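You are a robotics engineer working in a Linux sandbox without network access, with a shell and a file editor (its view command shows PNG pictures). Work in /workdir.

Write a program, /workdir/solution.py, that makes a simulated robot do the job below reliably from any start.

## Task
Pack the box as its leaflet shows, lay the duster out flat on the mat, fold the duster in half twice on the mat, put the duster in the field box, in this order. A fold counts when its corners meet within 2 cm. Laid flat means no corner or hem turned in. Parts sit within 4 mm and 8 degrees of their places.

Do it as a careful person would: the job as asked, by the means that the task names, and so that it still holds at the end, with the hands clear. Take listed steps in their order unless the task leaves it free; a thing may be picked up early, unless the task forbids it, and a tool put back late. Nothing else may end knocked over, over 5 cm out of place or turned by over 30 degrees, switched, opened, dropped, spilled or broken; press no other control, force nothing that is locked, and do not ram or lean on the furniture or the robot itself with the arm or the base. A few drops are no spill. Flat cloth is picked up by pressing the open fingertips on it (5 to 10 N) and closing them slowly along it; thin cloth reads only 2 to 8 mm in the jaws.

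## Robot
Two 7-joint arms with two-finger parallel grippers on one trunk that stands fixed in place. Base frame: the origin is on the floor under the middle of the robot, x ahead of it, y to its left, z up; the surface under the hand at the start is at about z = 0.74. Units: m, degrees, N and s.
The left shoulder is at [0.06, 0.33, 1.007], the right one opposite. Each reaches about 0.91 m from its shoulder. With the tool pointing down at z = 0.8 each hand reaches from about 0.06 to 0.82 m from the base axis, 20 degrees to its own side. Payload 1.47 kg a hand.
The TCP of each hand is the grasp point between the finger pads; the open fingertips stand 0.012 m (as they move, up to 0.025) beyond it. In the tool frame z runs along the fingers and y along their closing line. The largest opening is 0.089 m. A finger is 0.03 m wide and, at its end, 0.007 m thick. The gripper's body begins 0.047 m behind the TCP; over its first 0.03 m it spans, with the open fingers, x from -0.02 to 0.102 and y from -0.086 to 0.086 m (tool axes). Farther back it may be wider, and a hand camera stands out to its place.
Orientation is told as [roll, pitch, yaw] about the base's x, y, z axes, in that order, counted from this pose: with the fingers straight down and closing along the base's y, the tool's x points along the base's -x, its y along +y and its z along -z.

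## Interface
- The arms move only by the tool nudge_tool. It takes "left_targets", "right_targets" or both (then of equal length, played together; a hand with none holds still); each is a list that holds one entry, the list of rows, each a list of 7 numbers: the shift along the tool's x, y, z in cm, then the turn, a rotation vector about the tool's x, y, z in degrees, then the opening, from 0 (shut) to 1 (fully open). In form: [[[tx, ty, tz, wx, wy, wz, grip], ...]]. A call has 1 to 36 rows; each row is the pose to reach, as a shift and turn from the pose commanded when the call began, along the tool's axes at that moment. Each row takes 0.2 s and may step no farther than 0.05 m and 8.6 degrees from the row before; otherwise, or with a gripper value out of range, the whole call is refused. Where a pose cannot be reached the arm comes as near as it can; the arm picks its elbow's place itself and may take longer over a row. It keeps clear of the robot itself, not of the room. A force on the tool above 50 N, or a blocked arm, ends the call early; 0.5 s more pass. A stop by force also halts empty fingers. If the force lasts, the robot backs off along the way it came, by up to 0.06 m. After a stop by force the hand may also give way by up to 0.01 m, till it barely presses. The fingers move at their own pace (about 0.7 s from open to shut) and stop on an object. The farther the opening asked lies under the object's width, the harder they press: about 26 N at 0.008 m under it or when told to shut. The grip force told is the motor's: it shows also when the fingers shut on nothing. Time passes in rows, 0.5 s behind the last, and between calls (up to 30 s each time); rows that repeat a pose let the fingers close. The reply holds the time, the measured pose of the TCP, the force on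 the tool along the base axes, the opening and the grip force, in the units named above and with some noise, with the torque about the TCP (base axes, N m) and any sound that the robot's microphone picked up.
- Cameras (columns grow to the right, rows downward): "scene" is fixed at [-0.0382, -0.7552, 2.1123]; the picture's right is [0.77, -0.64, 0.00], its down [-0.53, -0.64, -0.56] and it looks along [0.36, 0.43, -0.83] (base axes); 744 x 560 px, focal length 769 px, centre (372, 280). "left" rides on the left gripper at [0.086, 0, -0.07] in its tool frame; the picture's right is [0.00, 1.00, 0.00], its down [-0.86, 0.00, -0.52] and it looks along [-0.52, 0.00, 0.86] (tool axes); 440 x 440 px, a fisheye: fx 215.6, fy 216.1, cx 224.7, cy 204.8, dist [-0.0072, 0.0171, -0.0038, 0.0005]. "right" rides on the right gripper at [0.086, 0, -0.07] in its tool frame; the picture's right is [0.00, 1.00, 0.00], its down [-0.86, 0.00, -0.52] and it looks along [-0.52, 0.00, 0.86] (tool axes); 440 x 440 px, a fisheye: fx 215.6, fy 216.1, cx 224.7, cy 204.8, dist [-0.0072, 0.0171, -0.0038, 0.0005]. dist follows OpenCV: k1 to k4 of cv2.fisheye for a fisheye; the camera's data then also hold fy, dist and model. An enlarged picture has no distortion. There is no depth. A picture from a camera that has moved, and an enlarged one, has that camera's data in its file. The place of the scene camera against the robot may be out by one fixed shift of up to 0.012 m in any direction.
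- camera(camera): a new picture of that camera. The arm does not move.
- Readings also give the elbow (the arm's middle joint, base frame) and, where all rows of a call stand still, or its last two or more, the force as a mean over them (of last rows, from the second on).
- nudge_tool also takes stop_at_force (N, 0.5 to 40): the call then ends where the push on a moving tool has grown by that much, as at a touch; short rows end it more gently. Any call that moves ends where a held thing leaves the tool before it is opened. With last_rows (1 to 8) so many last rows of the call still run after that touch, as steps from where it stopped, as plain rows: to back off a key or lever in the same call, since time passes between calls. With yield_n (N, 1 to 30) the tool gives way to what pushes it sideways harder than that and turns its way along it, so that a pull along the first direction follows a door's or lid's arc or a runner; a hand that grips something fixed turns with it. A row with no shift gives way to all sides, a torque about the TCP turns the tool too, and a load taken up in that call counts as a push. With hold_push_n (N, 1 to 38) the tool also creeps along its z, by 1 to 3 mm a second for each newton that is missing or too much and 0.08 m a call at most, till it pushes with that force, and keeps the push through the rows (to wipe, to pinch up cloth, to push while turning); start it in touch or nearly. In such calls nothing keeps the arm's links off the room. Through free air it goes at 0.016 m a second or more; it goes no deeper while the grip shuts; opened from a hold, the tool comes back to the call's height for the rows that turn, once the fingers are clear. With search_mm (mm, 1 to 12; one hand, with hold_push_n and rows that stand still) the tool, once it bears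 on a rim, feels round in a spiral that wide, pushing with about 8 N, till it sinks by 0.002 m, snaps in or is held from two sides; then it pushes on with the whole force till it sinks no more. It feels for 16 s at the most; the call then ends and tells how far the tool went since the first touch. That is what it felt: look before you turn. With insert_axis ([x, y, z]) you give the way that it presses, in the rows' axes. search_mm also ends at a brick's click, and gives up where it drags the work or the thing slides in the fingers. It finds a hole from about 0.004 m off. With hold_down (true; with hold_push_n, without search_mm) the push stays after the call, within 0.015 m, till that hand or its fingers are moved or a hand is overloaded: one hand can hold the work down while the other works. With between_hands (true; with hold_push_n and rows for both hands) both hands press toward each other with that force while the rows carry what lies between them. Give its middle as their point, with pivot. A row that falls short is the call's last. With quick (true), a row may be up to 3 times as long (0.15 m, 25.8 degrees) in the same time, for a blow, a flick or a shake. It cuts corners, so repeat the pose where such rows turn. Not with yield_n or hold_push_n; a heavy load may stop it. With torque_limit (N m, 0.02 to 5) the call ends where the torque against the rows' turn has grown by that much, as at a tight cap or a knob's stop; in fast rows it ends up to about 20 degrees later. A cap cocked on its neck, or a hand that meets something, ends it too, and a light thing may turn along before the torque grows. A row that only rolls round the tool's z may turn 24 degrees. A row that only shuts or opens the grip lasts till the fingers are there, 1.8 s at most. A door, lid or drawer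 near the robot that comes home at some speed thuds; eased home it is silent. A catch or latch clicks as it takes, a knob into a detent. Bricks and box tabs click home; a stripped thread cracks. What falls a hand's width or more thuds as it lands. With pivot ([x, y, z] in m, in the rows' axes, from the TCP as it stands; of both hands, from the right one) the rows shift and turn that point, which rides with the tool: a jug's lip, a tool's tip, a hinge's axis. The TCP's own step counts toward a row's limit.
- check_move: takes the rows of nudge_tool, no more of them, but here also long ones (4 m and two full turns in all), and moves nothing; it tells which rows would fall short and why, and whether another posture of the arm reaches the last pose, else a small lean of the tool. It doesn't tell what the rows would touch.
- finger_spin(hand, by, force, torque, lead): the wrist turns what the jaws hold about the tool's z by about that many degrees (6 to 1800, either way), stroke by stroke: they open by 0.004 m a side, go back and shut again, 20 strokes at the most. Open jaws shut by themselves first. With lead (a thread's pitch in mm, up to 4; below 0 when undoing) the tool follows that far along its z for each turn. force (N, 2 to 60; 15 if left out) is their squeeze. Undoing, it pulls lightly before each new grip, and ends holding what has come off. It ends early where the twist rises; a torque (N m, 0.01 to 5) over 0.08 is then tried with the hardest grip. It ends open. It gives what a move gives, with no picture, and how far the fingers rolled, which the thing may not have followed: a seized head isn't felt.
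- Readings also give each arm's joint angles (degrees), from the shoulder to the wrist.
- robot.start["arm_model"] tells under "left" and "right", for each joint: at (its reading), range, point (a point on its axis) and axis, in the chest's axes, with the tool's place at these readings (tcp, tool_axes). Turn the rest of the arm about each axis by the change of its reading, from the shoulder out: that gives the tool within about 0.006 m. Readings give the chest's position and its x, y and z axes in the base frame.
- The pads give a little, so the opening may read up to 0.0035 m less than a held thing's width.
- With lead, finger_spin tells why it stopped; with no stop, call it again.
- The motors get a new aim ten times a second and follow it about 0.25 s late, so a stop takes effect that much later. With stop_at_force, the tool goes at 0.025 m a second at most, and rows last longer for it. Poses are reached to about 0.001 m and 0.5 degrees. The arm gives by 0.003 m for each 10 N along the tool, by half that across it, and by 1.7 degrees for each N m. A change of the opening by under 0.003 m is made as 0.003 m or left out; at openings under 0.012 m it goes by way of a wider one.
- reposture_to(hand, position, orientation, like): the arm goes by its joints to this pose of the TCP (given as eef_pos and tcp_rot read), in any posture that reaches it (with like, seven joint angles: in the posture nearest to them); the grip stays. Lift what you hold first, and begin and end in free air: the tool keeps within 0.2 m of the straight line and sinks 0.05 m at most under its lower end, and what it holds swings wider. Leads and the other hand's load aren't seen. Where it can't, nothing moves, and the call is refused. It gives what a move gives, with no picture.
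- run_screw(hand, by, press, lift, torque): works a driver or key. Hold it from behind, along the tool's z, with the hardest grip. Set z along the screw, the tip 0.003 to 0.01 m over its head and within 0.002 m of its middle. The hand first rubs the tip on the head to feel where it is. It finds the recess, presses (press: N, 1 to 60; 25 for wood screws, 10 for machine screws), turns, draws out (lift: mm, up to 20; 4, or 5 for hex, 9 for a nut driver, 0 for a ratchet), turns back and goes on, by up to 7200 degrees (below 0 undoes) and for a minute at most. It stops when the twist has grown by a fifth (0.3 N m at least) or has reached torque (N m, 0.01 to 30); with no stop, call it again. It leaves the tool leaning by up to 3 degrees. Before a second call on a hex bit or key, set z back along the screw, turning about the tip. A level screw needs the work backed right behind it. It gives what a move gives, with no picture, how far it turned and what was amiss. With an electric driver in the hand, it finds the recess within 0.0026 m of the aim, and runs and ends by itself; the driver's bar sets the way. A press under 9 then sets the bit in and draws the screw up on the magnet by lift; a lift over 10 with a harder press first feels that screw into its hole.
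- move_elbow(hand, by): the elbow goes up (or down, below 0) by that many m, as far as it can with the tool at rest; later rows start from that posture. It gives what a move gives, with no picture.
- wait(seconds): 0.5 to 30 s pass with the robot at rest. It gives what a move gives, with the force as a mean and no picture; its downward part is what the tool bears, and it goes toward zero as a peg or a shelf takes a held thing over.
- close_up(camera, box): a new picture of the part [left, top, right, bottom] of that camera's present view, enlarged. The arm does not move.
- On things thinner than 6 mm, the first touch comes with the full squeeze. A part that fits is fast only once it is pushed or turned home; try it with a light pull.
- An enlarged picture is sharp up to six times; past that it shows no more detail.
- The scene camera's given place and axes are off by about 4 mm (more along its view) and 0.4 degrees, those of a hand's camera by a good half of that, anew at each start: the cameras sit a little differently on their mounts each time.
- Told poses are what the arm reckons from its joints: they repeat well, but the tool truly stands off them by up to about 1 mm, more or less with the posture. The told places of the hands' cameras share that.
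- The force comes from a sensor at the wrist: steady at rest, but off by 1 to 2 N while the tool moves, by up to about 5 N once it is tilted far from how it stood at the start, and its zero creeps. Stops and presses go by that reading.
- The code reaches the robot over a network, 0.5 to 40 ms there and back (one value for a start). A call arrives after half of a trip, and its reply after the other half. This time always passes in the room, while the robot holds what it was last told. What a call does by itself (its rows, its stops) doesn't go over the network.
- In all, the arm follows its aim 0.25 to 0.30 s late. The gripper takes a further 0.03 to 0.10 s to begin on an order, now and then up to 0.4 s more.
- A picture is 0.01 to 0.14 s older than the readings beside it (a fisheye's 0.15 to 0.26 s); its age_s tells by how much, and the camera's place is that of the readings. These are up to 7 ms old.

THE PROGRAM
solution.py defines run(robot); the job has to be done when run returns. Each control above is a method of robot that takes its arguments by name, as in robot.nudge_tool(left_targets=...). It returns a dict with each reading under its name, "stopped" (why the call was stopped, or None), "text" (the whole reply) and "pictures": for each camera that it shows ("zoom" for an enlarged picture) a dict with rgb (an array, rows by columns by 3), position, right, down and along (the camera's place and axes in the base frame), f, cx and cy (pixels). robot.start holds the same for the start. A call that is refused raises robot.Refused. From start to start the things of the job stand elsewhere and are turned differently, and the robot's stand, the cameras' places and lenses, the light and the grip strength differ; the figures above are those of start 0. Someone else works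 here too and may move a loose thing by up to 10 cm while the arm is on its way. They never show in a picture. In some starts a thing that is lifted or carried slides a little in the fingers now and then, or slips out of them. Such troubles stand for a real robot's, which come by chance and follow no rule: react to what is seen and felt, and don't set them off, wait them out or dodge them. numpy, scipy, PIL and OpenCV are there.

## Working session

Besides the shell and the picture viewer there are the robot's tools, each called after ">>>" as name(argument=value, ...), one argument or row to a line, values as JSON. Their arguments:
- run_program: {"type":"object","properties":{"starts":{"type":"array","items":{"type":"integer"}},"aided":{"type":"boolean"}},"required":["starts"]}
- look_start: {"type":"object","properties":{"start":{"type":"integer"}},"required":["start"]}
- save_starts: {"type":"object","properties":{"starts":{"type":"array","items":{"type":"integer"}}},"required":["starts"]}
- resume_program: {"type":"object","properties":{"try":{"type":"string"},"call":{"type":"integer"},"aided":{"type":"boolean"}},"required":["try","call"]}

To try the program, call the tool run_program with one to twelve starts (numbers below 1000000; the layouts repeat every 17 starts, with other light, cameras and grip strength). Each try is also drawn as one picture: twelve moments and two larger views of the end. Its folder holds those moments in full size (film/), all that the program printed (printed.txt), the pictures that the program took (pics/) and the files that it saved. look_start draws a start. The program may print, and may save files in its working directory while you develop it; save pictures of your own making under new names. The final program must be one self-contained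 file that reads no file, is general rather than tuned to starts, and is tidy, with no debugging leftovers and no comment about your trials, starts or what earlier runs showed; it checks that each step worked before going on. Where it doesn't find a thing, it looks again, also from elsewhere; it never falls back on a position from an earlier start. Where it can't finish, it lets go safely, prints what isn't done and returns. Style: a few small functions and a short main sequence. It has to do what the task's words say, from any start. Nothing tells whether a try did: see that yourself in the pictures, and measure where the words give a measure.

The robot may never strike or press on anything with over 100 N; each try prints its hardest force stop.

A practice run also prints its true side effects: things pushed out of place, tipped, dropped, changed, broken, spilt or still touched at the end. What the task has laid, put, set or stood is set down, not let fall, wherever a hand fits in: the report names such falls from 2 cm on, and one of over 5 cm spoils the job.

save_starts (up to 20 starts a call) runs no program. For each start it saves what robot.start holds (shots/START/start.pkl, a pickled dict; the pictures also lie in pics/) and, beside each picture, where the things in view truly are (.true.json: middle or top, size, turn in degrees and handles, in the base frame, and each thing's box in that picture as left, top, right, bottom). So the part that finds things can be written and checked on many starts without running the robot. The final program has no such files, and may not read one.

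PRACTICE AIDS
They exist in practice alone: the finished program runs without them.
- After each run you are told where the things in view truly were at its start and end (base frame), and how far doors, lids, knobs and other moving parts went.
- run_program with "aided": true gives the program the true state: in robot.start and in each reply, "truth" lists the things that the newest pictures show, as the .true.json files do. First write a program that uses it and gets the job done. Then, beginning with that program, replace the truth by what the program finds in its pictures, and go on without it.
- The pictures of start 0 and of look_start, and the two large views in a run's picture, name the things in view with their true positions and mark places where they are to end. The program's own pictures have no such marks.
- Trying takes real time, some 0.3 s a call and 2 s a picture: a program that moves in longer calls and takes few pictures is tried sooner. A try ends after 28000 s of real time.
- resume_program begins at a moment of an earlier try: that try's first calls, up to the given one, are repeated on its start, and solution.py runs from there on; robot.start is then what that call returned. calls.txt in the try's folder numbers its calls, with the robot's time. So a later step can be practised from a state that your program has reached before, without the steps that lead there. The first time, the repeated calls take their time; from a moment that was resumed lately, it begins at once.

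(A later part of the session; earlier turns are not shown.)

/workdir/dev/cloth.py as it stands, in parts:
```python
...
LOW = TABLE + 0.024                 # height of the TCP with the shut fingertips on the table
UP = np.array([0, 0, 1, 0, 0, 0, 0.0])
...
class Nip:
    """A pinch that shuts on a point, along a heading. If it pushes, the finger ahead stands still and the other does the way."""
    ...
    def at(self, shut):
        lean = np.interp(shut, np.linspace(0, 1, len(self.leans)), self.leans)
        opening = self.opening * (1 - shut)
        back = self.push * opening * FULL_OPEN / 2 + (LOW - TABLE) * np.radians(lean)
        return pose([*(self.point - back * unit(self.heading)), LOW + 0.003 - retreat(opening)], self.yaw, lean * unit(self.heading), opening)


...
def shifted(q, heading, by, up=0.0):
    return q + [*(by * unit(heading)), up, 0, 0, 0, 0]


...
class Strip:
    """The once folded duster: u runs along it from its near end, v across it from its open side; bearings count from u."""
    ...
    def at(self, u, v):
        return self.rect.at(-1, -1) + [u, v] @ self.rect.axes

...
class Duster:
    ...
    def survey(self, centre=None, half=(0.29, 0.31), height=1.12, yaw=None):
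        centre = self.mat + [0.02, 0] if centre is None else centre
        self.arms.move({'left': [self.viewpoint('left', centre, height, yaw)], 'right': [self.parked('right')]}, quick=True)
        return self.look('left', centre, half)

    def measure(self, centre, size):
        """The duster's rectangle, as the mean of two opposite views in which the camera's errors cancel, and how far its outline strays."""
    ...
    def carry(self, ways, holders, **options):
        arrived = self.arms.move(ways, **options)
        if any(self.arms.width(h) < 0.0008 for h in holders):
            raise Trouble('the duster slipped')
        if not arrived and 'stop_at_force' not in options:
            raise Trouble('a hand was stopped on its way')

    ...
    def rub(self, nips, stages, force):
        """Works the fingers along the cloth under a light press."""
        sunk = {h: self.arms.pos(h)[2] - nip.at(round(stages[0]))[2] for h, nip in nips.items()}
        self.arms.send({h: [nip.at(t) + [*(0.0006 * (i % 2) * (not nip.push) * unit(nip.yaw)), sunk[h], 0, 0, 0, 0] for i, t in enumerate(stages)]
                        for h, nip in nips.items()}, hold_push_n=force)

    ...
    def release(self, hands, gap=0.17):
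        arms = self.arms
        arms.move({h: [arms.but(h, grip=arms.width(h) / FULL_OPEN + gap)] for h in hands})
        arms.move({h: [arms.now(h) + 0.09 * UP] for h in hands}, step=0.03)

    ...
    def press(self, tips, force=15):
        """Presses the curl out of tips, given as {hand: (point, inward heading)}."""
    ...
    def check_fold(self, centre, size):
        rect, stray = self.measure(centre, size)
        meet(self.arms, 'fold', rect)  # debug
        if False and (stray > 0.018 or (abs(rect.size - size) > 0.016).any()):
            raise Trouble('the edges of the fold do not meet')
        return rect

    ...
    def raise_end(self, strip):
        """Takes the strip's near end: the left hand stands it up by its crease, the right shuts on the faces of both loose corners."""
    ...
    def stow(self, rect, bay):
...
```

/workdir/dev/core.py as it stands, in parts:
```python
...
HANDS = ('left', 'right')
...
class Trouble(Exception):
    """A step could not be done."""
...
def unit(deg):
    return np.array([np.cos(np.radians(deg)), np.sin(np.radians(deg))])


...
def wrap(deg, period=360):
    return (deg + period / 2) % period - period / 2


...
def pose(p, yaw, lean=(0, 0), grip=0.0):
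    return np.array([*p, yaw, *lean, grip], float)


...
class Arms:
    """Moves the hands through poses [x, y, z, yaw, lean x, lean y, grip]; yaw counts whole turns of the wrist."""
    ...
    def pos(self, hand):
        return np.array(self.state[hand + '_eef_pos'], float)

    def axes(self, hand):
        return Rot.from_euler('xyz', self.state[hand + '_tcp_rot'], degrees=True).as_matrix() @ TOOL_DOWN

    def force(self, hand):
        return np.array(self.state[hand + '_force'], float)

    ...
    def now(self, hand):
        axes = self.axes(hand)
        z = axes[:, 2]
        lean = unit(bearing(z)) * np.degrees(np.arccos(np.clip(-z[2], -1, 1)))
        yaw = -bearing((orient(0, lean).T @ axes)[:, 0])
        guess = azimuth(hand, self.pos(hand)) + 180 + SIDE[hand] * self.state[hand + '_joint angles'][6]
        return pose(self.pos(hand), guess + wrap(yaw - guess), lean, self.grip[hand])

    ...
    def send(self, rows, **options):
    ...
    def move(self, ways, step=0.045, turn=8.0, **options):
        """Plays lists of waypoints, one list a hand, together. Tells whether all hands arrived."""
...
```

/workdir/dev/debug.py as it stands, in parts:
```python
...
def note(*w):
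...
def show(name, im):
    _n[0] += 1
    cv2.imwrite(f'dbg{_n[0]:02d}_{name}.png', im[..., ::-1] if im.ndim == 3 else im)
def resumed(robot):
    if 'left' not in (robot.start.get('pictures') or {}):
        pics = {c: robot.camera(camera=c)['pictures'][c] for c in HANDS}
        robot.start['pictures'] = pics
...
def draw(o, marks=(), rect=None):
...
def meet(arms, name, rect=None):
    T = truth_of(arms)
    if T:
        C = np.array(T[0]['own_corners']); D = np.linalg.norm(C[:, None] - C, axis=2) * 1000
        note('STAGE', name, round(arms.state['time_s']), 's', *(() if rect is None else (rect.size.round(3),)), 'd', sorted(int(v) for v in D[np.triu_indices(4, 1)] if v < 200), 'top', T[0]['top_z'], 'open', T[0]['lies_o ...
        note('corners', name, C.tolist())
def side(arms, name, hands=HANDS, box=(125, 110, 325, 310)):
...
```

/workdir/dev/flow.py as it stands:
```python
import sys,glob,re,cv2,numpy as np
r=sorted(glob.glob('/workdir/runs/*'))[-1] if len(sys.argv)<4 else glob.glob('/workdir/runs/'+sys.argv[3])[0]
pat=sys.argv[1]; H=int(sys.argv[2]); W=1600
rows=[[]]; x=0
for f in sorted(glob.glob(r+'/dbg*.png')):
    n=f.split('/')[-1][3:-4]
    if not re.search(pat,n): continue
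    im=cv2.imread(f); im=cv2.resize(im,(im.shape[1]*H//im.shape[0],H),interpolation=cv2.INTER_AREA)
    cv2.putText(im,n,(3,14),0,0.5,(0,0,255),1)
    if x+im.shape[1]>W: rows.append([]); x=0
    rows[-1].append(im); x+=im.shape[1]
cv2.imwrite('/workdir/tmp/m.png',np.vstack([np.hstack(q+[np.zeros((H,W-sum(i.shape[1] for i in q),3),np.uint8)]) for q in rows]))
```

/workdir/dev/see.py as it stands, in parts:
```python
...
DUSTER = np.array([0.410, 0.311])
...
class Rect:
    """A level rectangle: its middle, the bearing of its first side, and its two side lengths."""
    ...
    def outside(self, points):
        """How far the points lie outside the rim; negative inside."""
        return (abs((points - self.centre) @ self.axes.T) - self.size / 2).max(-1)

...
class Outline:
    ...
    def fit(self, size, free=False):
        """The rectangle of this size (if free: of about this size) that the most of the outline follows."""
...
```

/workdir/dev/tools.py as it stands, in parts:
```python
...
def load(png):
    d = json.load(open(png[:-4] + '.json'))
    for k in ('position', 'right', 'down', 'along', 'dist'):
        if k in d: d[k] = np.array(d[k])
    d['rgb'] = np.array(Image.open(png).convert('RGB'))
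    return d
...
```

```bash
cd /workdir; cat dev/cloth.py
```

```text
# ---------------------------------------------------------------- handling the duster

LOW = TABLE + 0.024                 # height of the TCP with the shut fingertips on the table
UP = np.array([0, 0, 1, 0, 0, 0, 0.0])
ONE_LAYER, TWO_LAYERS = 0.0017, 0.0021


def square(centre, half, z=TABLE):
    return [[centre[0] + a * half[0], centre[1] + b * half[1], z] for a in (-1, 0, 1) for b in (-1, 0, 1)]


def retreat(opening):
    """How far the fingertips draw back as they open."""
    return 0.013 * opening ** 3


class Nip:
    """A pinch that shuts on a point, along a heading. If it pushes, the finger ahead stands still and the other does the way."""

    def __init__(self, point, heading, yaw, opening=0.5, push=False, leans=(0, 0)):
        self.point, self.heading, self.opening, self.push, self.leans = point, heading, opening, push, leans
        self.yaw = yaw + wrap(heading + 90 - yaw, 180)

    def at(self, shut):
        lean = np.interp(shut, np.linspace(0, 1, len(self.leans)), self.leans)
        opening = self.opening * (1 - shut)
        back = self.push * opening * FULL_OPEN / 2 + (LOW - TABLE) * np.radians(lean)
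        return pose([*(self.point - back * unit(self.heading)), LOW + 0.003 - retreat(opening)], self.yaw, lean * unit(self.heading), opening)


def tip_nip(tip, heading, yaw, depth=0.037, opening=0.5, leans=(0, 0)):
    """Pushes a tip of the cloth up against the finger that stands `depth` behind it."""
    return Nip(tip + depth * unit(heading), heading, yaw, opening, True, leans)


def aim(point, yaw, lean=(0, 0), grip=0.0, finger=0):
    """The pose that puts the middle of the fingertips, or the pad of one finger (-1 or 1), at a point."""
    return pose(np.asarray(point) - orient(yaw, lean) @ [0, finger * grip * FULL_OPEN / 2, LOW - TABLE - retreat(grip)], yaw, lean, grip)


def shifted(q, heading, by, up=0.0):
    return q + [*(by * unit(heading)), up, 0, 0, 0, 0]


def opening_from(q, heading, stages):
    """Poses that open the hand while one fingertip stays and the other goes along the heading."""
    return [shifted(q, heading, t * FULL_OPEN / 2, -retreat(t)) + [0, 0, 0, 0, 0, 0, t] for t in stages]


class Strip:
    """The once folded duster: u runs along it from its near end, v across it from its open side; bearings count from u."""

    def __init__(self, rect):
        self.along = wrap(rect.angle, 180)
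        self.rect = Rect(*rect.centre, self.along, *rect.size)
        self.length, self.width = rect.size

    def at(self, u, v):
        return self.rect.at(-1, -1) + [u, v] @ self.rect.axes

    def aim(self, u, v, z, yaw, lean=0, grip=0.0, finger=0):
        yaw += self.along
        return aim([*self.at(u, v), TABLE + z], yaw, lean * unit(yaw), grip, finger)


class Duster:
    def __init__(self, arms, mat):
        self.arms, self.mat = arms, np.asarray(mat)
        self.y = max(0.03, mat[1] - 0.025)
        self.plan = Plan(self.mat + [0.03, 0], (0.33, 0.36), TABLE + 0.004)
        self.allowed = self.plan.points[..., 1] > mat[1] - 0.312

    # ---- looking

    def parked(self, hand):
        return pose([0.55, self.mat[1] + 0.32, 1.02] if hand == 'left' else [0.42, self.mat[1] - 0.38, 1.02], 180, grip=1)

    def viewpoint(self, hand, centre, height, yaw=None):
        yaw = 180 + 90 * SIDE[hand] if yaw is None else yaw
        return reaching(hand, [*(centre - 0.04 * unit(yaw)), height], yaw, 1)

    def look(self, hand, centre, half):
        return Outline(self.arms.zoom(hand, square(centre, half)), self.plan, self.allowed)

    def survey(self, centre=None, half=(0.29, 0.31), height=1.12, yaw=None):
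        centre = self.mat + [0.02, 0] if centre is None else centre
        self.arms.move({'left': [self.viewpoint('left', centre, height, yaw)], 'right': [self.parked('right')]}, quick=True)
        return self.look('left', centre, half)

    def measure(self, centre, size):
        """The duster's rectangle, as the mean of two opposite views in which the camera's errors cancel, and how far its outline strays."""
        half = [np.hypot(*size) / 2 + 0.02] * 2
        turns = (90, 270) if self.arms.now('left')[3] < 180 else (270, 90)
        views = [self.survey(centre, half, 0.9 + size[0] / 2, yaw) for yaw in turns]
        a, b = (view.fit(size, free=True) for view in views)
        stray = min(abs(rect.outside(view.rim)).max() for rect, view in zip((a, b), views))
        show('measure', draw(views[1], rect=b))  # debug
        note('measure', a.centre, b.centre, a.size, b.size, a.angle, b.angle, 'gaps', views[1].corner_gaps(b), 'stray', stray)  # debug
        return Rect(*(a.centre + b.centre) / 2, a.angle + wrap(b.angle - a.angle, 180) / 2, *(a.size + b.size) / 2), stray

    def hang_length(self, holder):
        arms = self.arms
        top = arms.pos(holder) + (LOW - TABLE) * arms.axes(holder)[:, 2]
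        pic = arms.picture(OTHER[holder])
        across = unit(bearing(top - pic['position']) + 90)
        u, z = np.meshgrid(np.arange(-0.13, 0.13, 0.002), np.arange(top[2], TABLE - 0.06, -0.002))
        points = np.dstack([top[0] + u * across[0], top[1] + u * across[1], z])
        mask = largest(sample(pic, points, yellowness(pic['rgb'])) > 0.13)
        return max(0.22, top[2] - z[mask].min(initial=top[2]))

    # ---- pinching, carrying and letting go

    def in_reach(self, hand, q):
        """Whether the hand can work in this pose, clear of its own shoulder and of what stands round the mat."""
        body = hull(q) - self.mat
        by_the_parts = body[:, 0].min() < 0.04 and body[:, 0].max() > -0.05
        # Close to its shoulder an arm swings its elbow out, the left one toward the wall beside the mat.
        closest = max(0.21, 0.275 - 0.5 * self.mat[1]) if hand == 'left' else 0.21
        return (q[0] > 0.215 and abs(q[1] - self.mat[1]) < 0.29 and body[:, 0].max() < 0.285
                and not (by_the_parts and body[:, 1].min() < -0.325)
                and dist(q[:2], SHOULDER[hand][:2]) > closest and wrist_span(hand, [*q[:2], 0.86]) < 0.645)

    def carry(self, ways, holders, **options):
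        arrived = self.arms.move(ways, **options)
        if any(self.arms.width(h) < 0.0008 for h in holders):
            raise Trouble('the duster slipped')
        if not arrived and 'stop_at_force' not in options:
            raise Trouble('a hand was stopped on its way')

    def lift_off(self, hands):
        self.arms.move({h: [self.arms.now(h) + 0.09 * UP] for h in hands})

    def touch(self, poses, force):
        if not all(self.in_reach(h, q) for h, q in poses.items()):
            raise Trouble('the place is out of reach')
        self.carry({h: [q + 0.09 * UP] for h, q in poses.items()}, (), quick=True)
        self.carry({h: [q + 0.02 * UP, q] for h, q in poses.items()}, ())
        self.arms.send({h: [q] * 4 for h, q in poses.items()}, hold_push_n=force)

    def rub(self, nips, stages, force):
        """Works the fingers along the cloth under a light press."""
        sunk = {h: self.arms.pos(h)[2] - nip.at(round(stages[0]))[2] for h, nip in nips.items()}
        self.arms.send({h: [nip.at(t) + [*(0.0006 * (i % 2) * (not nip.push) * unit(nip.yaw)), sunk[h], 0, 0, 0, 0] for i, t in enumerate(stages)]
                        for h, nip in nips.items()}, hold_push_n=force)

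    def pinch(self, nips, force=6):
        """Pinches the cloth; tells which hands came up empty."""
        self.touch({h: nip.at(0) for h, nip in nips.items()}, force)
        self.rub(nips, np.r_[np.linspace(0.1, 1, 10), 1], force)
        note('widths', {h: self.arms.width(h) for h in nips})  # debug
        return [h for h in nips if self.arms.width(h) < ONE_LAYER]

    def unpinch(self, nips):
        """Lets go by the reverse of the pinch, which draws the pleat flat again."""
        self.arms.send({h: [nip.at(1)] * 4 for h, nip in nips.items()}, hold_push_n=5)
        self.rub(nips, np.linspace(0.85, 0, 8), 5)
        self.lift_off(nips)

    def take(self, hands, find):
        """Pinches the tips that find(hand) names as (point, inward heading, yaw), trying deeper after a miss."""
        for depth, opening, force in ((0.037, 0.5, 6), (0.042, 0.55, 10), (0.055, 0.5, 8)):
            hands = self.pinch({h: tip_nip(*find(h), depth, opening) for h in hands}, force)
            if not hands:
                return
            self.arms.move({h: [self.arms.now(h) + 0.03 * UP] for h in hands})
        raise Trouble('the pinch does not take')

    def release(self, hands, gap=0.17):
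        arms = self.arms
        arms.move({h: [arms.but(h, grip=arms.width(h) / FULL_OPEN + gap)] for h in hands})
        arms.move({h: [arms.now(h) + 0.09 * UP] for h in hands}, step=0.03)

    def plough(self, outward, hover):
        """Lets go of corners: opens outward under a light press, then strokes the pleat out just above the cloth."""
        arms = self.arms
        arms.send({h: [arms.now(h) - 0.004 * UP] * 4 for h in outward}, hold_push_n=3)
        arms.send({h: [arms.now(h) + [*(unit(b) * t * FULL_OPEN / 2), -retreat(t), 0, 0, 0, t] for t in (0.1, 0.17, 0.25, 0.32, 0.4, 0.4)]
                   for h, b in outward.items()}, hold_push_n=3)
        strokes = {h: arms.now(h) + hover * UP for h in outward}
        for h, q in strokes.items():
            ends = (q + [*(d * unit(outward[h])), 0, 0, 0, 0, 0] for d in (0.055, 0.045, 0.035, 0.025, 0.015))
            strokes[h] = [q, next((end for end in ends if self.in_reach(h, end)), q)]
        arms.move(strokes, step=0.007)
        self.lift_off(outward)

    def let_go(self):
        """Sets down whatever the hands still hold."""
        arms = self.arms
        full = [h for h in HANDS if arms.grip[h] < 0.05 and arms.width(h) > 0.0008]
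        for h in set(HANDS) - set(full):
            arms.move({h: [arms.but(h, [*arms.pos(h)[:2], max(arms.pos(h)[2], 0.95)], grip=0.5), self.parked(h)]})
        if full:
            arms.move({h: [arms.but(h, [0.45, self.y + 0.11 * SIDE[h], LOW + 0.02], lean=(0, 0))] for h in full})
            self.release(full)

    def pair(self, legs, width, yaws):
        """Ways for both hands, `width` apart, through legs of (middle, height, bearing of their line)."""
        return {h: [reaching(h, [*(middle + SIDE[h] * width / 2 * unit(line)), LOW + height], yaws[h]) for middle, height, line in legs]
                for h in HANDS}

    def hoist(self, middle, height, line, yaws):
        """Lifts the cloth as it lies between the hands, and carries it to hang at this place; returns their distance."""
        left, right = (self.arms.now(h) for h in HANDS)
        width, was = dist(left[:2], right[:2]) + 0.003, line + wrap(bearing(left - right) - line)
        first = np.clip((left + right)[:2] / 2, [0.33, self.y - 0.1], [0.58, self.y + 0.1])
        ways = {h: [] for h in HANDS}
        for t in np.linspace(0, 1, 2 + int(abs(line - was) / 12)):
            turned = {h: q[3] + (yaws[h] - q[3]) * t for h, q in zip(HANDS, (left, right))}
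            for h, way in self.pair([(first + (middle - first) * t, height, was + (line - was) * t)], width, turned).items():
                ways[h] += way
        self.carry(ways, HANDS, step=0.035)
        return width

    def stretch(self, middle, height, span, yaws):
        """Hangs the cloth from both hands and pulls it taut from about this span; returns the true span."""
        place = [(middle, height, 90)]
        self.carry(self.pair(place, span - 0.03, yaws), HANDS, step=0.04)
        self.carry(self.pair(place, span + 0.07, yaws), HANDS, step=0.003, stop_at_force=2.0)
        note('stretched', round(span, 3), round(dist(self.arms.pos('left'), self.arms.pos('right')), 3))  # debug
        return dist(self.arms.pos('left')[:2], self.arms.pos('right')[:2]) - 0.006

    def lay(self, start, end, hang, width, yaws, line=90):
        """Lowers the hanging cloth while drawing it out on the mat."""
        way = unit(bearing(end - start))
        self.carry(self.pair([(start, hang + 0.005, line), (start + 0.06 * way, hang - 0.025, line),
                              (end - 0.035 * way, 0.02, line), (end, 0.005, line)], width, yaws), HANDS, step=0.025)

    def runway(self, hang):
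        """The near and the far end of the hands' way when they lay out cloth that hangs this long."""
        return np.array([np.interp(hang, (0.29, 0.38), (0.31, 0.245)), self.y]), np.array([0.65, self.y])

    # ---- laying out flat

    def grab(self, outline, middle):
        """Takes the duster with one hand, by a tip or in its middle."""
        spots = [(p + 0.025 * unit(heading), angle * 0.001 - dist(p, outline.centre) + 5 * max(0, p[0] - 0.64))
                 for p, heading, angle in outline.tips(widest=170)] + [(outline.centre, -1 if middle else 1)]
        choices = [(cost + 0.2 * wrist_span(h, [*p, 0.87]), h, Nip(p, 0, 180 + 20 * SIDE[h], 0.6)) for p, cost in spots for h in HANDS]
        choices = [c for c in choices if self.in_reach(c[1], c[2].at(0))]
        if not choices:
            raise Trouble('the duster lies out of reach')
        _, hand, nip = min(choices, key=lambda c: c[0])
        show('heap', draw(outline, [nip.point]))  # debug
        self.arms.move({OTHER[hand]: [self.parked(OTHER[hand])]}, quick=True)
        if self.pinch({hand: nip}, 8):
            raise Trouble('the pinch does not take')
        return hand

    def trail(self, holder):
        """Hangs the duster from one hand, draws its lowest tip out on the mat and takes that with the other hand."""
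        arms, picker, s = self.arms, OTHER[holder], SIDE[holder]
        top = np.array([0.46, self.mat[1] - 0.06 * s, 1.29])
        watch = pose([0.45, self.mat[1] - 0.36 * s, 1.04], 180 - 90 * s, (0, 28 * s), 1)
        self.carry({holder: [reaching(holder, (arms.pos(holder) + top) / 2, arms.now(holder)[3]), reaching(holder, top, 180)],
                    picker: [watch]}, [holder])
        length = self.hang_length(holder)
        note('hang', length)  # debug
        a = [0.46, top[1], min(top[2], LOW + length + 0.03)]
        b = [0.46, self.mat[1] + 0.25 * s, max(LOW + length - 0.15, 0.8)]
        view = self.viewpoint(picker, np.array([0.46, self.mat[1] - 0.14 * s]), 1.04)
        self.carry({holder: [reaching(holder, p, 180) for p in (a, b)], picker: [watch, view]}, [holder], step=0.035)

        def find(_):
            arms.move({picker: [view]}, quick=True)
            o = self.look(picker, [0.46, self.mat[1] + 0.02 * s], (0.17, 0.19))
            end = o.rim[np.argmax(np.linalg.norm(o.rim - b[:2], axis=1) * (s * (o.rim[:, 1] - b[1]) < 0))]
            tip = next((t for t in o.tips() if dist(t[0], end) < 0.02), (end, bearing(b[:2] - end)))
            show('trail', draw(o, [tip[0]]))  # debug
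            return tip[0], tip[1], 180
        self.take([picker], find)
        return length

    def third_corner(self):
        """With the cloth laid out double along its diagonal, a corner next to the one that the left hand holds."""
        held = self.arms.pos('left')[:2]
        self.arms.move({'right': [self.viewpoint('right', np.array([0.45, self.y - 0.07]), 1.12)]}, quick=True)
        o = self.look('right', [0.45, self.y], (0.22, 0.27))
        tips = [t for t in o.tips() if t[0][0] > held[0] + 0.1 and 0.24 < dist(t[0], held) < 0.43]
        show('W', draw(o, [t[0] for t in tips]))  # debug
        if not tips:
            raise Trouble('no third corner shows')
        tip = min(tips, key=lambda t: abs(dist(t[0], held) - 0.375) + 0.0005 * abs(t[2] - 90))
        return tip[0], tip[1], 270

    def unfurl(self, holder):
        """Finds two opposite corners by hanging, then a third, and draws the duster out by the side between them."""
        arms = self.arms
        for enough in (0.475, 0.475, 0.45, 0.43, 0):
            length = self.trail(holder)
            if length > enough:
                break
            self.carry({holder: [arms.but(holder, [*arms.pos(holder)[:2], LOW + 0.03], lean=(0, 0))]}, HANDS)
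            self.release([holder])
            holder = OTHER[holder]
        yaws, (near, far) = dict.fromkeys(HANDS, 180), self.runway(0.29)
        self.lay(far, near, 0.24, self.stretch(far, 0.27, length - 0.06, yaws), yaws)
        self.release(['right'], 0.45)
        self.take(['right'], lambda _: self.third_corner())
        span = dist(arms.pos('left')[:2], arms.pos('right')[:2])
        hang, yaws = 0.29 if span > 0.3 else 0.38, {'left': 225, 'right': 315}
        width = self.stretch(far, hang + 0.025, span, yaws)
        # Turning the other face down once lets a half that rides on top fall open.
        self.carry(self.pair([(near, 0.07, 90), (near + [0.03, 0], hang + 0.04, 90), (far, hang + 0.025, 90)], width, yaws), HANDS, step=0.04)
        self.lay(far, self.runway(hang)[0], hang, width, yaws)
        self.plough({h: 135 * SIDE[h] for h in HANDS}, 0.002)

    def holds(self, outline, flip):
        """Ways to take the duster by a side, as (flaw, {hand: (tip, heading, yaw)}, the hands' turns, hanging length, way of laying)."""
        for flaw, p, q, length in outline.sides():
            facing = wrap(bearing(q - p) - 90)
            near = abs(facing) > 125
            skew = wrap(facing - 180 * near)
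            tips, turns = {}, {}
            for h, tip in zip(HANDS, (p, q) if near else (q, p)):
                heading = skew - SIDE[h] * (45 if near else 135)
                turns[h] = flip * SIDE[h] * (90 if near else -90) - skew
                ends = [[x, self.y + SIDE[h] * length / 2] for x in (0.27, 0.65)]
                yaws = [y for y in heading + 90 + 180 * np.arange(-2, 4) if self.in_reach(h, tip_nip(tip, heading, y).at(0))]
                strains = {y: max(wrist_turn(h, tip, y), *(wrist_turn(h, e, y + turns[h]) for e in ends)) for y in yaws}
                if strains and min(strains.values()) < 155:
                    tips[h] = (tip, heading, min(strains, key=strains.get))
            if len(tips) == 2 and abs(skew) < 110:
                yield flaw, tips, turns, 0.29 if length > 0.35 else 0.38, -1 if near != flip else 1

    def redraw(self, tips, turns, hang, way):
        """Hangs the duster by the two corners of a side and draws it out again."""
        self.take(HANDS, tips.get)
        yaws = {h: self.arms.now(h)[3] + turns[h] for h in HANDS}
        start, end = self.runway(hang)[::way]
        self.lay(start, end, hang, self.hoist(start, hang + 0.03, 90, yaws), yaws)
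        self.plough({h: SIDE[h] * (90 - 45 * way) for h in HANDS}, 0.002)

    def iron(self, outline, rect):
        """Sets the shut fingers behind untidy corners, two at a time, and sweeps one finger out over each."""
        arms = self.arms
        for inward in ((135, 45) if rect.centre[0] > 0.46 else (45, 135)):
            poses, sweeps, worst = {}, {}, 0
            for h in HANDS:
                u = unit(wrap(rect.angle, 90) - SIDE[h] * inward)
                corner = min(rect.corners(), key=lambda c: c @ u)
                gap = dist(corner, outline.nearest(corner))
                depth, worst = np.clip(2 * gap + 0.03, 0.075, 0.14), max(worst, gap)
                for yaw in (180 + 20 * SIDE[h], 180 + 110 * SIDE[h], 180 - 70 * SIDE[h]):
                    end = Nip(corner + 0.03 * u, bearing(u), yaw).at(1)
                    if h not in poses and self.in_reach(h, end) and wrist_turn(h, end, end[3]) < 155:
                        poses[h], sweeps[h] = Nip(corner + depth * u, bearing(u), yaw).at(1), u * (0.03 - depth)
            if poses and (worst > 0.006 or outline.area < 0.985 * DUSTER.prod()):
                self.touch(poses, 4)
                arms.send({h: [arms.now(h) + [*(sweeps[h] * t), -retreat(t), 0, 0, 0, t] for t in np.r_[np.linspace(0.15, 1, 13), 1]]
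                           for h in poses}, hold_push_n=4)
                self.lift_off(poses)

    def press(self, tips, force=15):
        """Presses the curl out of tips, given as {hand: (point, inward heading)}."""
        poses = {}
        for h, (tip, heading) in tips.items():
            choices = [pose([*(tip + 0.013 * unit(heading)), LOW + 0.003], heading % 90 + yaw) for yaw in (0, 90, 180, 270)]
            choices = [q for q in choices if self.in_reach(h, q) and wrist_turn(h, q, q[3]) < 155]
            if choices:
                poses[h] = min(choices, key=lambda q: 2 * abs(wrap(q[3] - heading, 180)) + abs(q[3] - self.arms.now(h)[3]) / 4)
        if poses:
            self.carry({h: [shifted(q, tips[h][1], 0.02, 0.08)] for h, q in poses.items()}, (), quick=True)
            self.carry({h: [shifted(q, tips[h][1], 0.02, 0.02), shifted(q, tips[h][1], 0.008, 0.006), q] for h, q in poses.items()}, ())
            self.arms.send({h: [q] * 7 for h, q in poses.items()}, hold_push_n=force)
            self.lift_off(poses)

    def lay_flat(self, last=None):
        """Works on the duster until it shows its whole outline; returns its rectangle."""
        redraws = 0
        for attempt in range(14):
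            try:
                outline = self.survey()
                share = outline.area / DUSTER.prod()
                rect = outline.fit(DUSTER, free=share > 0.96)
                gap, stray = outline.corner_gaps(rect).max(), abs(rect.outside(outline.rim)).max()
                report(self, outline, rect, str(last))  # debug
                if last != 'misplaced' and share > 0.975 and stray < 0.01 and gap < (0.011 if last == 'ironed' else 0.008):
                    return rect
                if self.arms.state['time_s'] > CAP: break  # debug
                was, last = last, 'failed'
                hold = min(self.holds(outline, redraws % 3 == 2), key=lambda c: c[0], default=None)
                if share > 0.93 and was not in ('ironed', 'misplaced'):
                    self.iron(outline, rect)
                    last = 'ironed'
                elif hold and share > 0.6 and was != 'failed':
                    redraws += 1
                    note('HOLD', round(hold[0], 3), hold[2:])  # debug
                    show('hold', draw(outline, [t[0] for t in hold[1].values()])[40:640, 60:660])  # debug
                    self.redraw(*hold[1:])
                    last = 'redrawn'
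                else:
                    self.unfurl(self.grab(outline, attempt % 2))
                    last = 'unfurled'
            except Trouble as trouble:
                note('TROUBLE', trouble)  # debug
                self.let_go()
        raise Trouble('the duster does not lie flat')

    # ---- folding

    def check_fold(self, centre, size):
        rect, stray = self.measure(centre, size)
        meet(self.arms, 'fold', rect)  # debug
        if False and (stray > 0.018 or (abs(rect.size - size) > 0.016).any()):
            raise Trouble('the edges of the fold do not meet')
        return rect

    def first_fold(self, rect):
        """Lifts the duster by both ends of its long middle line and lays the hanging halves down together."""
        for force in (6, 10, 14):
            rect, _ = self.measure(rect.centre, DUSTER)
            line = 55 + wrap(rect.angle - 55, 180)
            ends = {h: rect.centre + SIDE[h] * (rect.size[0] / 2 - 0.014) * unit(line) for h in HANDS}
            nips = {h: Nip(ends[h], line + 90, line + 180) for h in HANDS}
            if not self.in_reach('left', nips['left'].at(0)):
                nips['left'] = Nip(ends['left'], line + 90, line)
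            if not self.pinch(nips, force):
                break
            self.unpinch(nips)
        else:
            raise Trouble('the pinch does not take')
        centre, way = np.array([0.457, max(0.02, self.mat[1] - 0.1)]), unit(102)
        yaws, start = {h: nip.yaw - line + 12 for h, nip in nips.items()}, centre - 0.145 * way
        self.lay(start, centre + 0.06 * way, 0.135, self.hoist(start, 0.16, 12, yaws), yaws, 12)
        self.release(HANDS)
        return self.check_fold(centre, DUSTER * [1.01, 0.51])

    def raise_end(self, strip):
        """Takes the strip's near end: the left hand stands it up by its crease, the right shuts on the faces of both loose corners."""
        arms, hold, pin = self.arms, np.array([0.021, strip.width - 0.027]), np.array([0.054, 0.021])
        nip = Nip(strip.at(*hold), strip.along - 65, strip.along + 205, 0.5, True)
        if self.pinch({'left': nip}):
            raise Trouble('the pinch does not take')
        radius = (hold - pin) @ unit(142)

        def arc(angle, slack):
            u, v = hold + unit(142) * ((radius - slack) * np.cos(np.radians(angle)) - radius)
            z = (radius - slack) * np.sin(np.radians(angle)) + 0.004
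            return strip.aim(u, v, z, 205 + 0.3 * min(angle, 90), min(25, 5 + angle / 2))
        self.carry({'left': [arc(angle, 0.004) for angle in (15, 30, 50)]}, ['left'], step=0.02)
        arms.move({'right': [strip.aim(0.01, 0, 0.11, 70, grip=0.9)]}, quick=True)
        rim = self.look('right', strip.at(0.02, 0.02), (0.07, 0.07)).rim
        pin += np.clip((rim[np.argmin(rim @ unit(strip.along + 40))] - strip.at(0, 0)) @ strip.rect.axes.T, -0.012, 0.012)
        pinning = lambda z, grip, out=0: strip.aim(*(pin - out * unit(60)), z, 60, 0, grip, -1)
        self.carry({'right': [pinning(0.05, 0.85), pinning(0.005, 0.85)]}, ['left'], step=0.03)
        arms.send({'right': [pinning(0.005, 0.85)] * 4}, hold_push_n=3)
        z = arms.pos('right')[2] - pinning(0, 0.85)[2]
        self.carry({'left': [arc(70, 0.002), arc(90, 0), arc(100, 0)]}, ['left'], step=0.02)
        side(arms, 'raised', ['right'])  # debug
        arms.send({'right': [pinning(z + 0.001, grip) for grip in (0.72, 0.61, 0.5, 0.38, 0.27, 0.16, 0.16)]})
        arms.move({'right': [pinning(z + 0.005, 0.16), pinning(z + 0.005, 0.16, 0.026)]}, step=0.006)
        arms.move({'right': [pinning(z + 0.005, grip, 0.026) for grip in (0.03, 0)]})
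        side(arms, 'shut', ['right'])  # debug
        if arms.width('right') < TWO_LAYERS:
            raise Trouble('the pinch does not take both layers')

    def lay_end(self, strip):
        """Carries the raised end over in an arch and lays it on the far end."""
        arms, far = self.arms, strip.length
        most = azimuth('left', strip.at(far - 0.02, 0.12)) + 332 - strip.along
        ways = {h: [] for h in HANDS}
        for angle, slack, yaw, left_yaw, beside, above in ((135, 0.045, 72, 247, 0.085, 0.06), (90, 0.025, 90, 270, 0.105, 0.035),
                                                           (55, 0.02, 100, 288, 0.098, 0.04), (25, 0.014, 108, 293, 0.09, 0.055)):
            u, z = (far / 2 - 0.041 - slack) * unit(angle) + [far / 2, 0.008]
            ways['right'].append(strip.aim(u, -0.002, z, yaw))
            ways['left'].append(strip.aim(u + 0.8 * beside * np.tan(np.radians(270 - left_yaw)), beside - 0.002, z + above, left_yaw, 30))
        left = lambda back, v, z, lean: strip.aim(far - back, v, z, min(305, most), lean)
        ways['right'].append(strip.aim(far - 0.047, -0.002, 0.008, 112))
        ways['left'].append(left(0.05, 0.098, 0.06, 30))
        self.carry(ways, HANDS, step=0.022)
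        side(arms, 'down', ['right'])  # debug
        arms.send({'right': [arms.now('right')] * 3}, hold_push_n=3)
        arms.send({'right': opening_from(arms.now('right'), strip.along + 22, (0.15, 0.3, 0.45, 0.6, 0.75, 0.85, 0.85))})
        side(arms, 'opened', ['right'])  # debug
        arms.move({'right': [shifted(arms.now('right'), strip.along + 15, by, up) for by, up in ((0, 0.006), (0.03, 0.008))],
                   'left': [left(0.044, 0.103, 0.053, 27), left(0.032, 0.115, 0.035, 18)]}, step=0.008)
        arms.send({'right': [arms.now('right') - 0.008 * UP] * 6}, hold_push_n=12, hold_down=True)
        arms.move({'left': [left(0.023, strip.width - 0.03, 0.01, 5)]}, step=0.012)
        side(arms, 'laid')  # debug
        arms.send({'left': opening_from(arms.now('left'), strip.along + 50, (0.15, 0.3, 0.45, 0.45))})
        arms.move({'left': [shifted(arms.now('left'), strip.along + 50, by, up) for by, up in ((0, 0.002), (0.022, 0.004))]}, step=0.008)
        self.lift_off(HANDS)
        side(arms, 'off', ['right'])  # debug

    def second_fold(self, rect):
        strip = Strip(rect)
        self.raise_end(strip)
        self.lay_end(strip)
        return self.check_fold(strip.rect.at(0.5, 0), DUSTER * 0.51)

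    def stow(self, rect, bay):
        arms = self.arms
        along = wrap(rect.angle, 180)
        arms.move({'left': [self.parked('left')]}, quick=True)
        p = rect.centre - (rect.size[0] / 2 - 0.006) * unit(along)
        if self.pinch({'right': Nip(p + 0.024 * unit(along), along, 90, 0.55, True)}, 8):
            raise Trouble('the pinch does not take')
        c = rect.centre + 0.03 * unit(along)
        way = [pose([*(c + dist(c, arms.pos('right')[:2]) * unit(180 + a)), 0.82], 90 + a) for a in np.linspace(along, 98, 7)]
        over = lambda y, z, lean=10: pose([bay[0], bay[1] + y, z], 188, (lean, 0))
        self.carry({'right': way + [over(0.2, 0.84, 0), over(0.12, 0.85), over(0, 0.85)]}, ['right'], step=0.025)
        self.carry({'right': [over(-0.06, 0.83), over(-0.088, 0.779)]}, ['right'], step=0.015)
        self.release(['right'])
        arms.move({'right': [self.viewpoint('right', np.array(bay), 1.0, 90)]}, quick=True)
        show('end', arms.zoom('right', square(bay, (0.14, 0.16)))['rgb'])  # debug
```

```bash
cd /workdir; cat dev/x20.py; cat dev/go.sh dev/mk.sh dev/see1.sh dev/main_cloth.py dev/slip.py
```

```text
CAP = 999
def fold2(d, rect, inset, rise, lap, opening, force, taut, bias):
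    arms = d.arms
    s = Strip(rect)
    u = s.length / 2 + bias
    left = Nip(s.at(u, s.width - inset), s.along, s.along + 270, opening)
    out = Nip(s.at(u, -0.024), s.along, s.along + 90, opening)
    right = Nip(s.at(u, lap - 0.015), s.along, s.along + 90, opening)
    d.carry({'left': [left.at(0) + 0.09 * UP], 'right': [out.at(0) + 0.09 * UP]}, (), quick=True)
    d.touch({'right': out.at(0)}, 2.5)
    dz = arms.pos('right')[2] - out.at(0)[2] + rise
    note('TOUCH', arms.pos('right')[2], arms.force('right'))
    arms.move({'right': [out.at(0) + dz * UP, right.at(0) + dz * UP]}, step=0.005)
    side(arms, 'in', ['right'])
    arms.move({'left': [left.at(0) + 0.02 * UP, left.at(0)]})
    nips = {'left': left, 'right': right}
    arms.send({'left': [left.at(0)] * 4, 'right': [arms.now('right')] * 4}, hold_push_n=force)
    d.rub(nips, np.r_[np.linspace(0.1, 1, 10), 1], force)
    side(arms, 'pinched')
    def go(legs, name, hands=HANDS, **k):
        d.carry({'left': [s.aim(u - t, s.width - inset, z, 270) for t, z in legs], 'right': [s.aim(u - t, lap - 0.015 - taut, z, 90) for t, z in legs]}, HANDS, **k)
        side(arms, name, hands, box=(90, 60, 360, 330))
    go([(0, 0.09)], 'half', ['right'], step=0.025)
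    C = np.array(truth_of(arms)[0]['own_corners'])
    if max(dist(C[0], C[1]), dist(C[2], C[3])) > 0.03:
        return
    go([(0, 0.2), (-0.13, 0.2)], 'hang', ['right'], step=0.03)
    go([(-0.13, 0.185), (-0.05, 0.14), (0.01, 0.09)], 'drag', ['right'], step=0.025)
    go([(0.1, 0.025), (0.135, 0.008)], 'down', ['right'], step=0.025)
    d.release(HANDS)
    side(arms, 'off', box=(90, 60, 360, 330))
    return d.check_fold(s.at(u - 0.04, 0.078), DUSTER * 0.51)


def run(robot):
    resumed(robot)
    arms = Arms(robot)
    d = Duster(arms, [0.482, 0.024])
    fold2(d, Rect(0.4405, 0.072, 20.2, 0.416, 0.157), *PARAMS)
cd /workdir; echo "PARAMS = $2" > dev/t.py; cat dev/t.py dev/$1 > dev/x.py; bash dev/mk.sh x.py
cd /workdir; cat dev/core.py dev/debug.py dev/see.py dev/cloth.py dev/$1 dev/guard.py > solution.py; python3 -m py_compile solution.py
cd /workdir; r=$(ls -d runs/* | tail -1); date; echo $r; grep -E "^SIDE|^TOUCH|^TRIAL|STAGE|NOTE|Error|Trouble" $r/log.txt | sed 's/np.float64//g' | cut -c1-250; python3 dev/flow.py "${1:-.}" ${2:-266}


CAP = 260
def run(robot):
    arms = Arms(robot)
    mat = np.array(_find(robot.start, 'mat')[0]['top'][:2])
    d = Duster(arms, mat)
    rect = d.second_fold(d.first_fold(d.lay_flat()))
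    d.stow(rect, [0.343, mat[1] - 0.445])
    meet(arms, 'stowed')
import sys,re,ast,glob,numpy as np
np.set_printoptions(precision=0,suppress=True,linewidth=200)
for r in sys.argv[1:]:
    d=glob.glob(f'runs/{r}_*')[0]; print(d, re.findall(r'PARAMS = .*',open(d+'/solution.py').read()))
    a=np.radians(20.2); A=np.array([[np.cos(a),np.sin(a)],[-np.sin(a),np.cos(a)]]); c=np.array([0.4405,0.072])
    for l in open(d+'/log.txt'):
        m=re.match(r"SIDE (\S+) (\{.*?\}) (\[\[.*\]\])",l)
        if m:
            C=np.array(ast.literal_eval(m[3])); U=np.c_[(C[:,:2]-c)@A.T+[0,0.0785],C[:,2]-0.74]*1000
            print(' ',m[1].ljust(8),m[2].replace("'",''),' '.join(str(u) for u in U))
```

```bash
cd /workdir; python3 - <<'EOF'
import re
s=open('dev/cloth.py').read()
a=s.index("    def raise_end(self, strip):"); b=s.index("    def stow(self, rect, bay):")
new='''    def pinch_strip(self, strip, hover):
        """Pinches the middle of the crease and, pushing the upper layer's edge aside, that of the lower layer at the open side."""
        arms = self.arms
        nips = {'left': Nip(strip.middle(1, -0.012), strip.along, strip.along + 270), 'right': Nip(strip.middle(0, -0.001), strip.along, strip.along + 90)}
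        left, right = (nips[h].at(0) for h in HANDS)
        beside = shifted(right, strip.along - 90, 0.025)
        self.carry({'left': [left + 0.09 * UP], 'right': [beside + 0.09 * UP]}, (), quick=True)
        self.carry({'left': [left + 0.02 * UP], 'right': [beside + 0.02 * UP, beside]}, ())
        arms.send({'right': [beside] * 5}, hold_push_n=2.5)
        rise = (arms.pos('right')[2] - beside[2] + hover) * UP
        note('TOUCH', arms.pos('right')[2], arms.force('right'))  # debug
        arms.send({'right': [beside + 0.008 * UP]})
        arms.move({'right': [beside + rise, right + rise]}, step=0.005)
        side(arms, 'in', ['right'])  # debug
        arms.move({'left': [left]})
        arms.send({'left': [left] * 4, 'right': [arms.now('right')] * 4}, hold_push_n=7)
        self.rub(nips, np.r_[np.linspace(0.1, 1, 10), 1], 7)
        side(arms, 'pinched')  # debug
        return nips

    def second_fold(self, strip):
        """Lifts the strip by its middle and lays the hanging halves down together."""
        nips = self.pinch_strip(strip, 0.003)
        spots = {'left': nips['left'].point, 'right': nips['right'].point - 0.011 * unit(strip.along + 90)}
        way = lambda legs: {h: [pose([*(spots[h] + u * unit(strip.along)), LOW + z], nips[h].yaw) for u, z in legs] for h in HANDS}
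        self.carry(way([(0, 0.09), (0, 0.2), (0.12, 0.2)]), HANDS, step=0.028)
        side(self.arms, 'hang', box=(90, 60, 360, 330))  # debug
        self.carry(way([(0.12, 0.185), (0.045, 0.14), (-0.015, 0.09), (-0.105, 0.025), (-0.14, 0.008)]), HANDS, step=0.025)
        side(self.arms, 'down', box=(90, 60, 360, 330))  # debug
        self.release(HANDS)
        return self.check_fold(strip.rect.centre - 0.04 * unit(strip.along), DUSTER * 0.51)

'''
s=s[:a]+new+s[b:]
a=s.index("class Strip:"); b=s.index("class Duster:")
s=s[:a]+'''class Strip:
    """The folded duster as seen from two opposite sides, in whose mean the camera's errors cancel."""

    def __init__(self, views, size):
        a, b = (view.fit(size, free=True) for view in views)
        self.along = wrap(a.angle + wrap(b.angle - a.angle, 180) / 2, 180)
        self.rect = Rect(*(a.centre + b.centre) / 2, self.along, *(a.size + b.size) / 2)
        self.rims = [(view.rim - rect.centre) @ self.rect.axes.T for view, rect in zip(views, (a, b))]
        self.stray = min(abs(rect.outside(view.rim)).max() for view, rect in zip(views, (a, b)))

    def middle(self, side, beyond):
        """The point this far beyond the middle of the right (0) or the left (1) long side."""
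        rim, sign, half = np.vstack(self.rims), 2 * side - 1, self.rect.size / 2
        ends = [rim[(end * rim[:, 0] > 0.8 * half[0]) & (abs(rim[:, 1]) < half[1] - 0.02)] for end in (-1, 1)]
        u = np.mean([np.polyval(np.polyfit(end[:, 1], end[:, 0], 1), sign * half[1]) for end in ends])
        v = np.median(rim[(abs(rim[:, 0] - u) < 0.03) & (sign * rim[:, 1] > 0), 1])
        return self.rect.centre + [u, v + sign * beyond] @ self.rect.axes


'''+s[b:]
a=s.index("        views = [self.survey(centre, half, 0.9"); b=s.index("    def hang_length")
s=s[:a]+'''        views = [self.survey(centre, half, 0.9 + size[0] / 2, yaw) for yaw in turns]
        strip = Strip(views, size)
        show('measure', draw(views[1], rect=strip.rect)[100:600, 100:640])  # debug
        note('MEASURE', strip.rect.centre, strip.rect.size, round(strip.along, 1), 'stray', round(strip.stray, 4))  # debug
        return strip

'''+s[b:]
s=s.replace('''        rect, stray = self.measure(centre, size)
        meet(self.arms, 'fold', rect)  # debug
        if False and (stray > 0.018 or (abs(rect.size - size) > 0.016).any()):
            raise Trouble('the edges of the fold do not meet')
        return rect''','''        strip = self.measure(centre, size)
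        meet(self.arms, 'fold', strip.rect)  # debug
        if False and (strip.stray > 0.018 or (abs(strip.rect.size - size) > 0.016).any()):
            raise Trouble('the edges of the fold do not meet')
        return strip''')
s=s.replace("rect, _ = self.measure(rect.centre, DUSTER)","rect = self.measure(rect.centre, DUSTER).rect")
a=s.index("    def press(self, tips"); b=s.index("    def lay_flat")
s=s[:a]+s[b:]
s=s.replace("def stow(self, rect, bay):\n        arms = self.arms","def stow(self, strip, bay):\n        arms, rect = self.arms, strip.rect")
open('dev/cloth.py','w').write(s)
EOF
cat > dev/x23.py <<'EOF'


CAP = 999
def run(robot):
    resumed(robot)
    arms = Arms(robot)
    d = Duster(arms, [0.482, 0.024])
    s = d.check_fold(np.array([0.4405, 0.072]), DUSTER * [1.01, 0.51])
    note('TRIAL', s.middle(0, 0), s.middle(1, 0), (s.middle(0, 0) - [0.4405, 0.072]) @ s.rect.axes.T, (s.middle(1, 0) - [0.4405, 0.072]) @ s.rect.axes.T)
    d.second_fold(s)
EOF
bash dev/mk.sh x23.py; ls runs/002_start15/pics; python3 - <<'EOF'
import json
t=json.load(open('/workdir/shots/0/pics/000_scene.true.json'))
print(json.dumps(t)[:5000])
EOF
```

```text
000_left.json
000_left.png
000_right.json
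000_right.png
000_scene.json
000_scene.png
002_right.json
002_right.png
003_zoom.json
003_zoom.png
005_right.json
005_right.png
006_zoom.json
006_zoom.png
009_right.json
009_right.png
010_zoom.json
010_zoom.png
011_zoom.json
011_zoom.png
012_zoom.json
012_zoom.png
013_zoom.json
013_zoom.png
{"time_s": 0.0, "things": [{"name": "flight pack", "centre": [0.559, -0.413, 0.795], "size": [0.024, 0.034, 0.111], "yaw": 65.0, "tilt": 0, "foot_top_z": [0.74, 0.851], "box": [483, 365, 510, 402]}, {"name": "flight pack", "centre": [0.641, -0.461, 0.795], "size": [0.024, 0.034, 0.111], "yaw": 174.0, "tilt": 0, "foot_top_z": [0.74, 0.851], "box": [530, 355, 560, 397]}, {"name": "glue bottle", "centre": [0.597, -0.539, 0.791], "size": [0.03, 0.03, 0.102], "yaw": -156.0, "tilt": 0, "foot_top_z": [0.74, 0.842], "box": [546, 408, 568, 438]}, {"name": "propeller tube", "centre": [0.635, -0.395, 0.807], "size": [0.036, 0.036, 0.135], "yaw": -169.0, "tilt": 0, "foot_top_z": [0.74, 0.875], "box": [504, 325, 534, 375]}, {"name": "cell checker", "centre": [0.542, -0.545, 0.778], "size": [0.016, 0.048, 0.076], "yaw": 3.0, "tilt": 0, "foot_top_z": [0.74, 0.816], "box": [526, 423, 555, 450]}, {"name": "duster", "centre": [0.694, 0.086, 0.761], "corners": [[0.756, -0.043, 0.77], [0.741, 0.162, 0.745], [0.618, 0.177, 0.764], [0.661, 0.01, 0.749]], "top_z": 0.81, "own_corners": [[0.65, 0.173, 0.741], [0.605, 0.092, 0.754], [0.756, -0.012, 0.8], [0.741, 0.162, 0.745]], "lies_open": 0.17, "box": [331, 164, 440, 233]}, {"name": "mat", "top": [0.482, 0.024, 0.74], "size": [0.6, 0.53], "yaw": -90.0}, {"name": "field box", "top": [0.343, -0.421, 0.746], "size": [0.242, 0.195], "yaw": -90.0}, {"name": "charging chart", "centre": [0.243, -0.764, 0.873], "size": [0.42, 0.193, 0.265], "yaw": 0.0, "tilt": 0, "foot_top_z":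 [0.74, 1.005], "box": [556, 504, 622, 560]}, {"name": "field box", "centre": [0.375, -0.421, 0.763], "size": [0.256, 0.272, 0.046], "yaw": -90.0, "tilt": 0, "foot_top_z": [0.74, 0.786], "box": [363, 356, 507, 558]}]}
```

>>> resume_program(
  try="020_start4",
  call=83,
  aided=true,
)

```text
start 4: the program ran to its end; ended at 197 s after 33 calls; force stops 0; side effects: none; picture: runs/054_start4/film.png
truly, at the start (base frame, m): flight pack middle [0.573, -0.399, 0.795], turned -76.0 degrees; flight pack middle [0.629, -0.392, 0.795], turned -90.0 degrees; glue bottle middle [0.649, -0.498, 0.791], turned 60.0 degrees; propeller tube middle [0.657, -0.307, 0.807], turned -171.0 degrees; cell checker middle [0.582, -0.488, 0.778], turned 131.0 degrees; duster middle [0.688, 0.021, 0.763], its own corners [[0.624, 0.107, 0.741], [0.597, 0.017, 0.748], [0.799, -0.068, 0.741], [0.64, 0.078, 0.784]], 18% lying open; mat top [0.482, 0.024, 0.74], turned -90.0 degrees; field box top [0.343, -0.421, 0.746], turned -90.0 degrees; field box middle [0.375, -0.421, 0.763], turned -90.0 degrees; field box leaflet middle [0.861, -0.318, 0.873], turned -95.0 degrees; teal t-shirt middle [0.881, 0.114, 0.779], its own corners (two of the hem, then the upper outer ends) [[0.8, 0.119, 0.746], [0.876, 0.137, 0.745], [0.897, 0.015, 0.745], [0.82, 0.187, 0.747]], the middle of its top edge [0.973, 0.061, 0.746], 17% lying open; laundry tub middle [0.872, 0.104, 0.782], turned -90.0 degrees; folded teal t-shirt middle [0.378, 0.461, 0.771], turned -89.0 degrees; folded teal t-shirt middle [0.376, 0.453, 0.75], turned -91.0 degrees
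truly, at the end (base frame, m): flight pack middle [0.573, -0.399, 0.795], turned -76.0 degrees; flight pack middle [0.629, -0.392, 0.795], turned -90.0 degrees; glue bottle middle [0.649, -0.498, 0.791], turned 60.0 degrees; propeller tube middle [0.657, -0.307, 0.807], turned -171.0 degrees; cell checker middle [0.582, -0.488, 0.778], turned 131.0 degrees; duster middle [0.393, 0.053, 0.745], its own corners [[0.52, 0.016, 0.749], [0.517, 0.03, 0.749], [0.504, 0.026, 0.741], [0.51, 0.024, 0.744]], 26% lying open; mat top [0.482, 0.024, 0.74], turned -90.0 degrees; field box top [0.343, -0.421, 0.746], turned -90.0 degrees; field box middle [0.375, -0.421, 0.763], turned -90.0 degrees
```

```bash
cd /workdir; bash dev/see1.sh; python3 dev/slip.py $(ls runs | tail -1 | cut -c1-3)
```

```text
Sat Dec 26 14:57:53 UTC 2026
runs/054_start4
STAGE fold 163 s [0.417 0.157] d [5, 9] top 0.752 open 0.51
TRIAL [ 0.47  -0.004] [0.415 0.144] [ 0.001 -0.081] [0.001 0.077]
TOUCH 0.7638 [-0.6  0.5  3.2]
SIDE in {'left': 0.0448, 'right': 0.0448} [[0.665, 0.075, 0.743], [0.66, 0.069, 0.747], [0.275, -0.073, 0.746], [0.278, -0.066, 0.741]]
SIDE pinched {'left': 0.0076, 'right': 0.0032} [[0.649, 0.07, 0.744], [0.644, 0.065, 0.747], [0.291, -0.065, 0.746], [0.293, -0.059, 0.741]]
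SIDE hang {'left': 0.002, 'right': 0.0027} [[0.589, 0.037, 0.741], [0.607, 0.059, 0.747], [0.56, 0.045, 0.745], [0.582, 0.045, 0.745]]
SIDE down {'left': 0.002, 'right': 0.0027} [[0.52, 0.016, 0.749], [0.517, 0.03, 0.749], [0.504, 0.026, 0.741], [0.51, 0.023, 0.744]]
STAGE fold 196 s [0.211 0.16 ] d [7, 10, 13, 14, 15, 20] top 0.765 open 0.26
runs/054_start4 []
  in       {left: 0.0448, right: 0.0448} [212.   4.   3.] [205.  -0.   7.] [-205.   -0.    6.] [-200.    5.    1.]
  pinched  {left: 0.0076, right: 0.0032} [195.   5.   4.] [189.   2.   7.] [-188.    2.    6.] [-184.    6.    1.]
  hang     {left: 0.002, right: 0.0027} [127.  -6.   1.] [152.   9.   7.] [103.  12.   5.] [123.   4.   5.]
  down     {left: 0.002, right: 0.0027} [55. -2.  9.] [57. 13.  9.] [44. 13.  1.] [48.  9.  4.]
```

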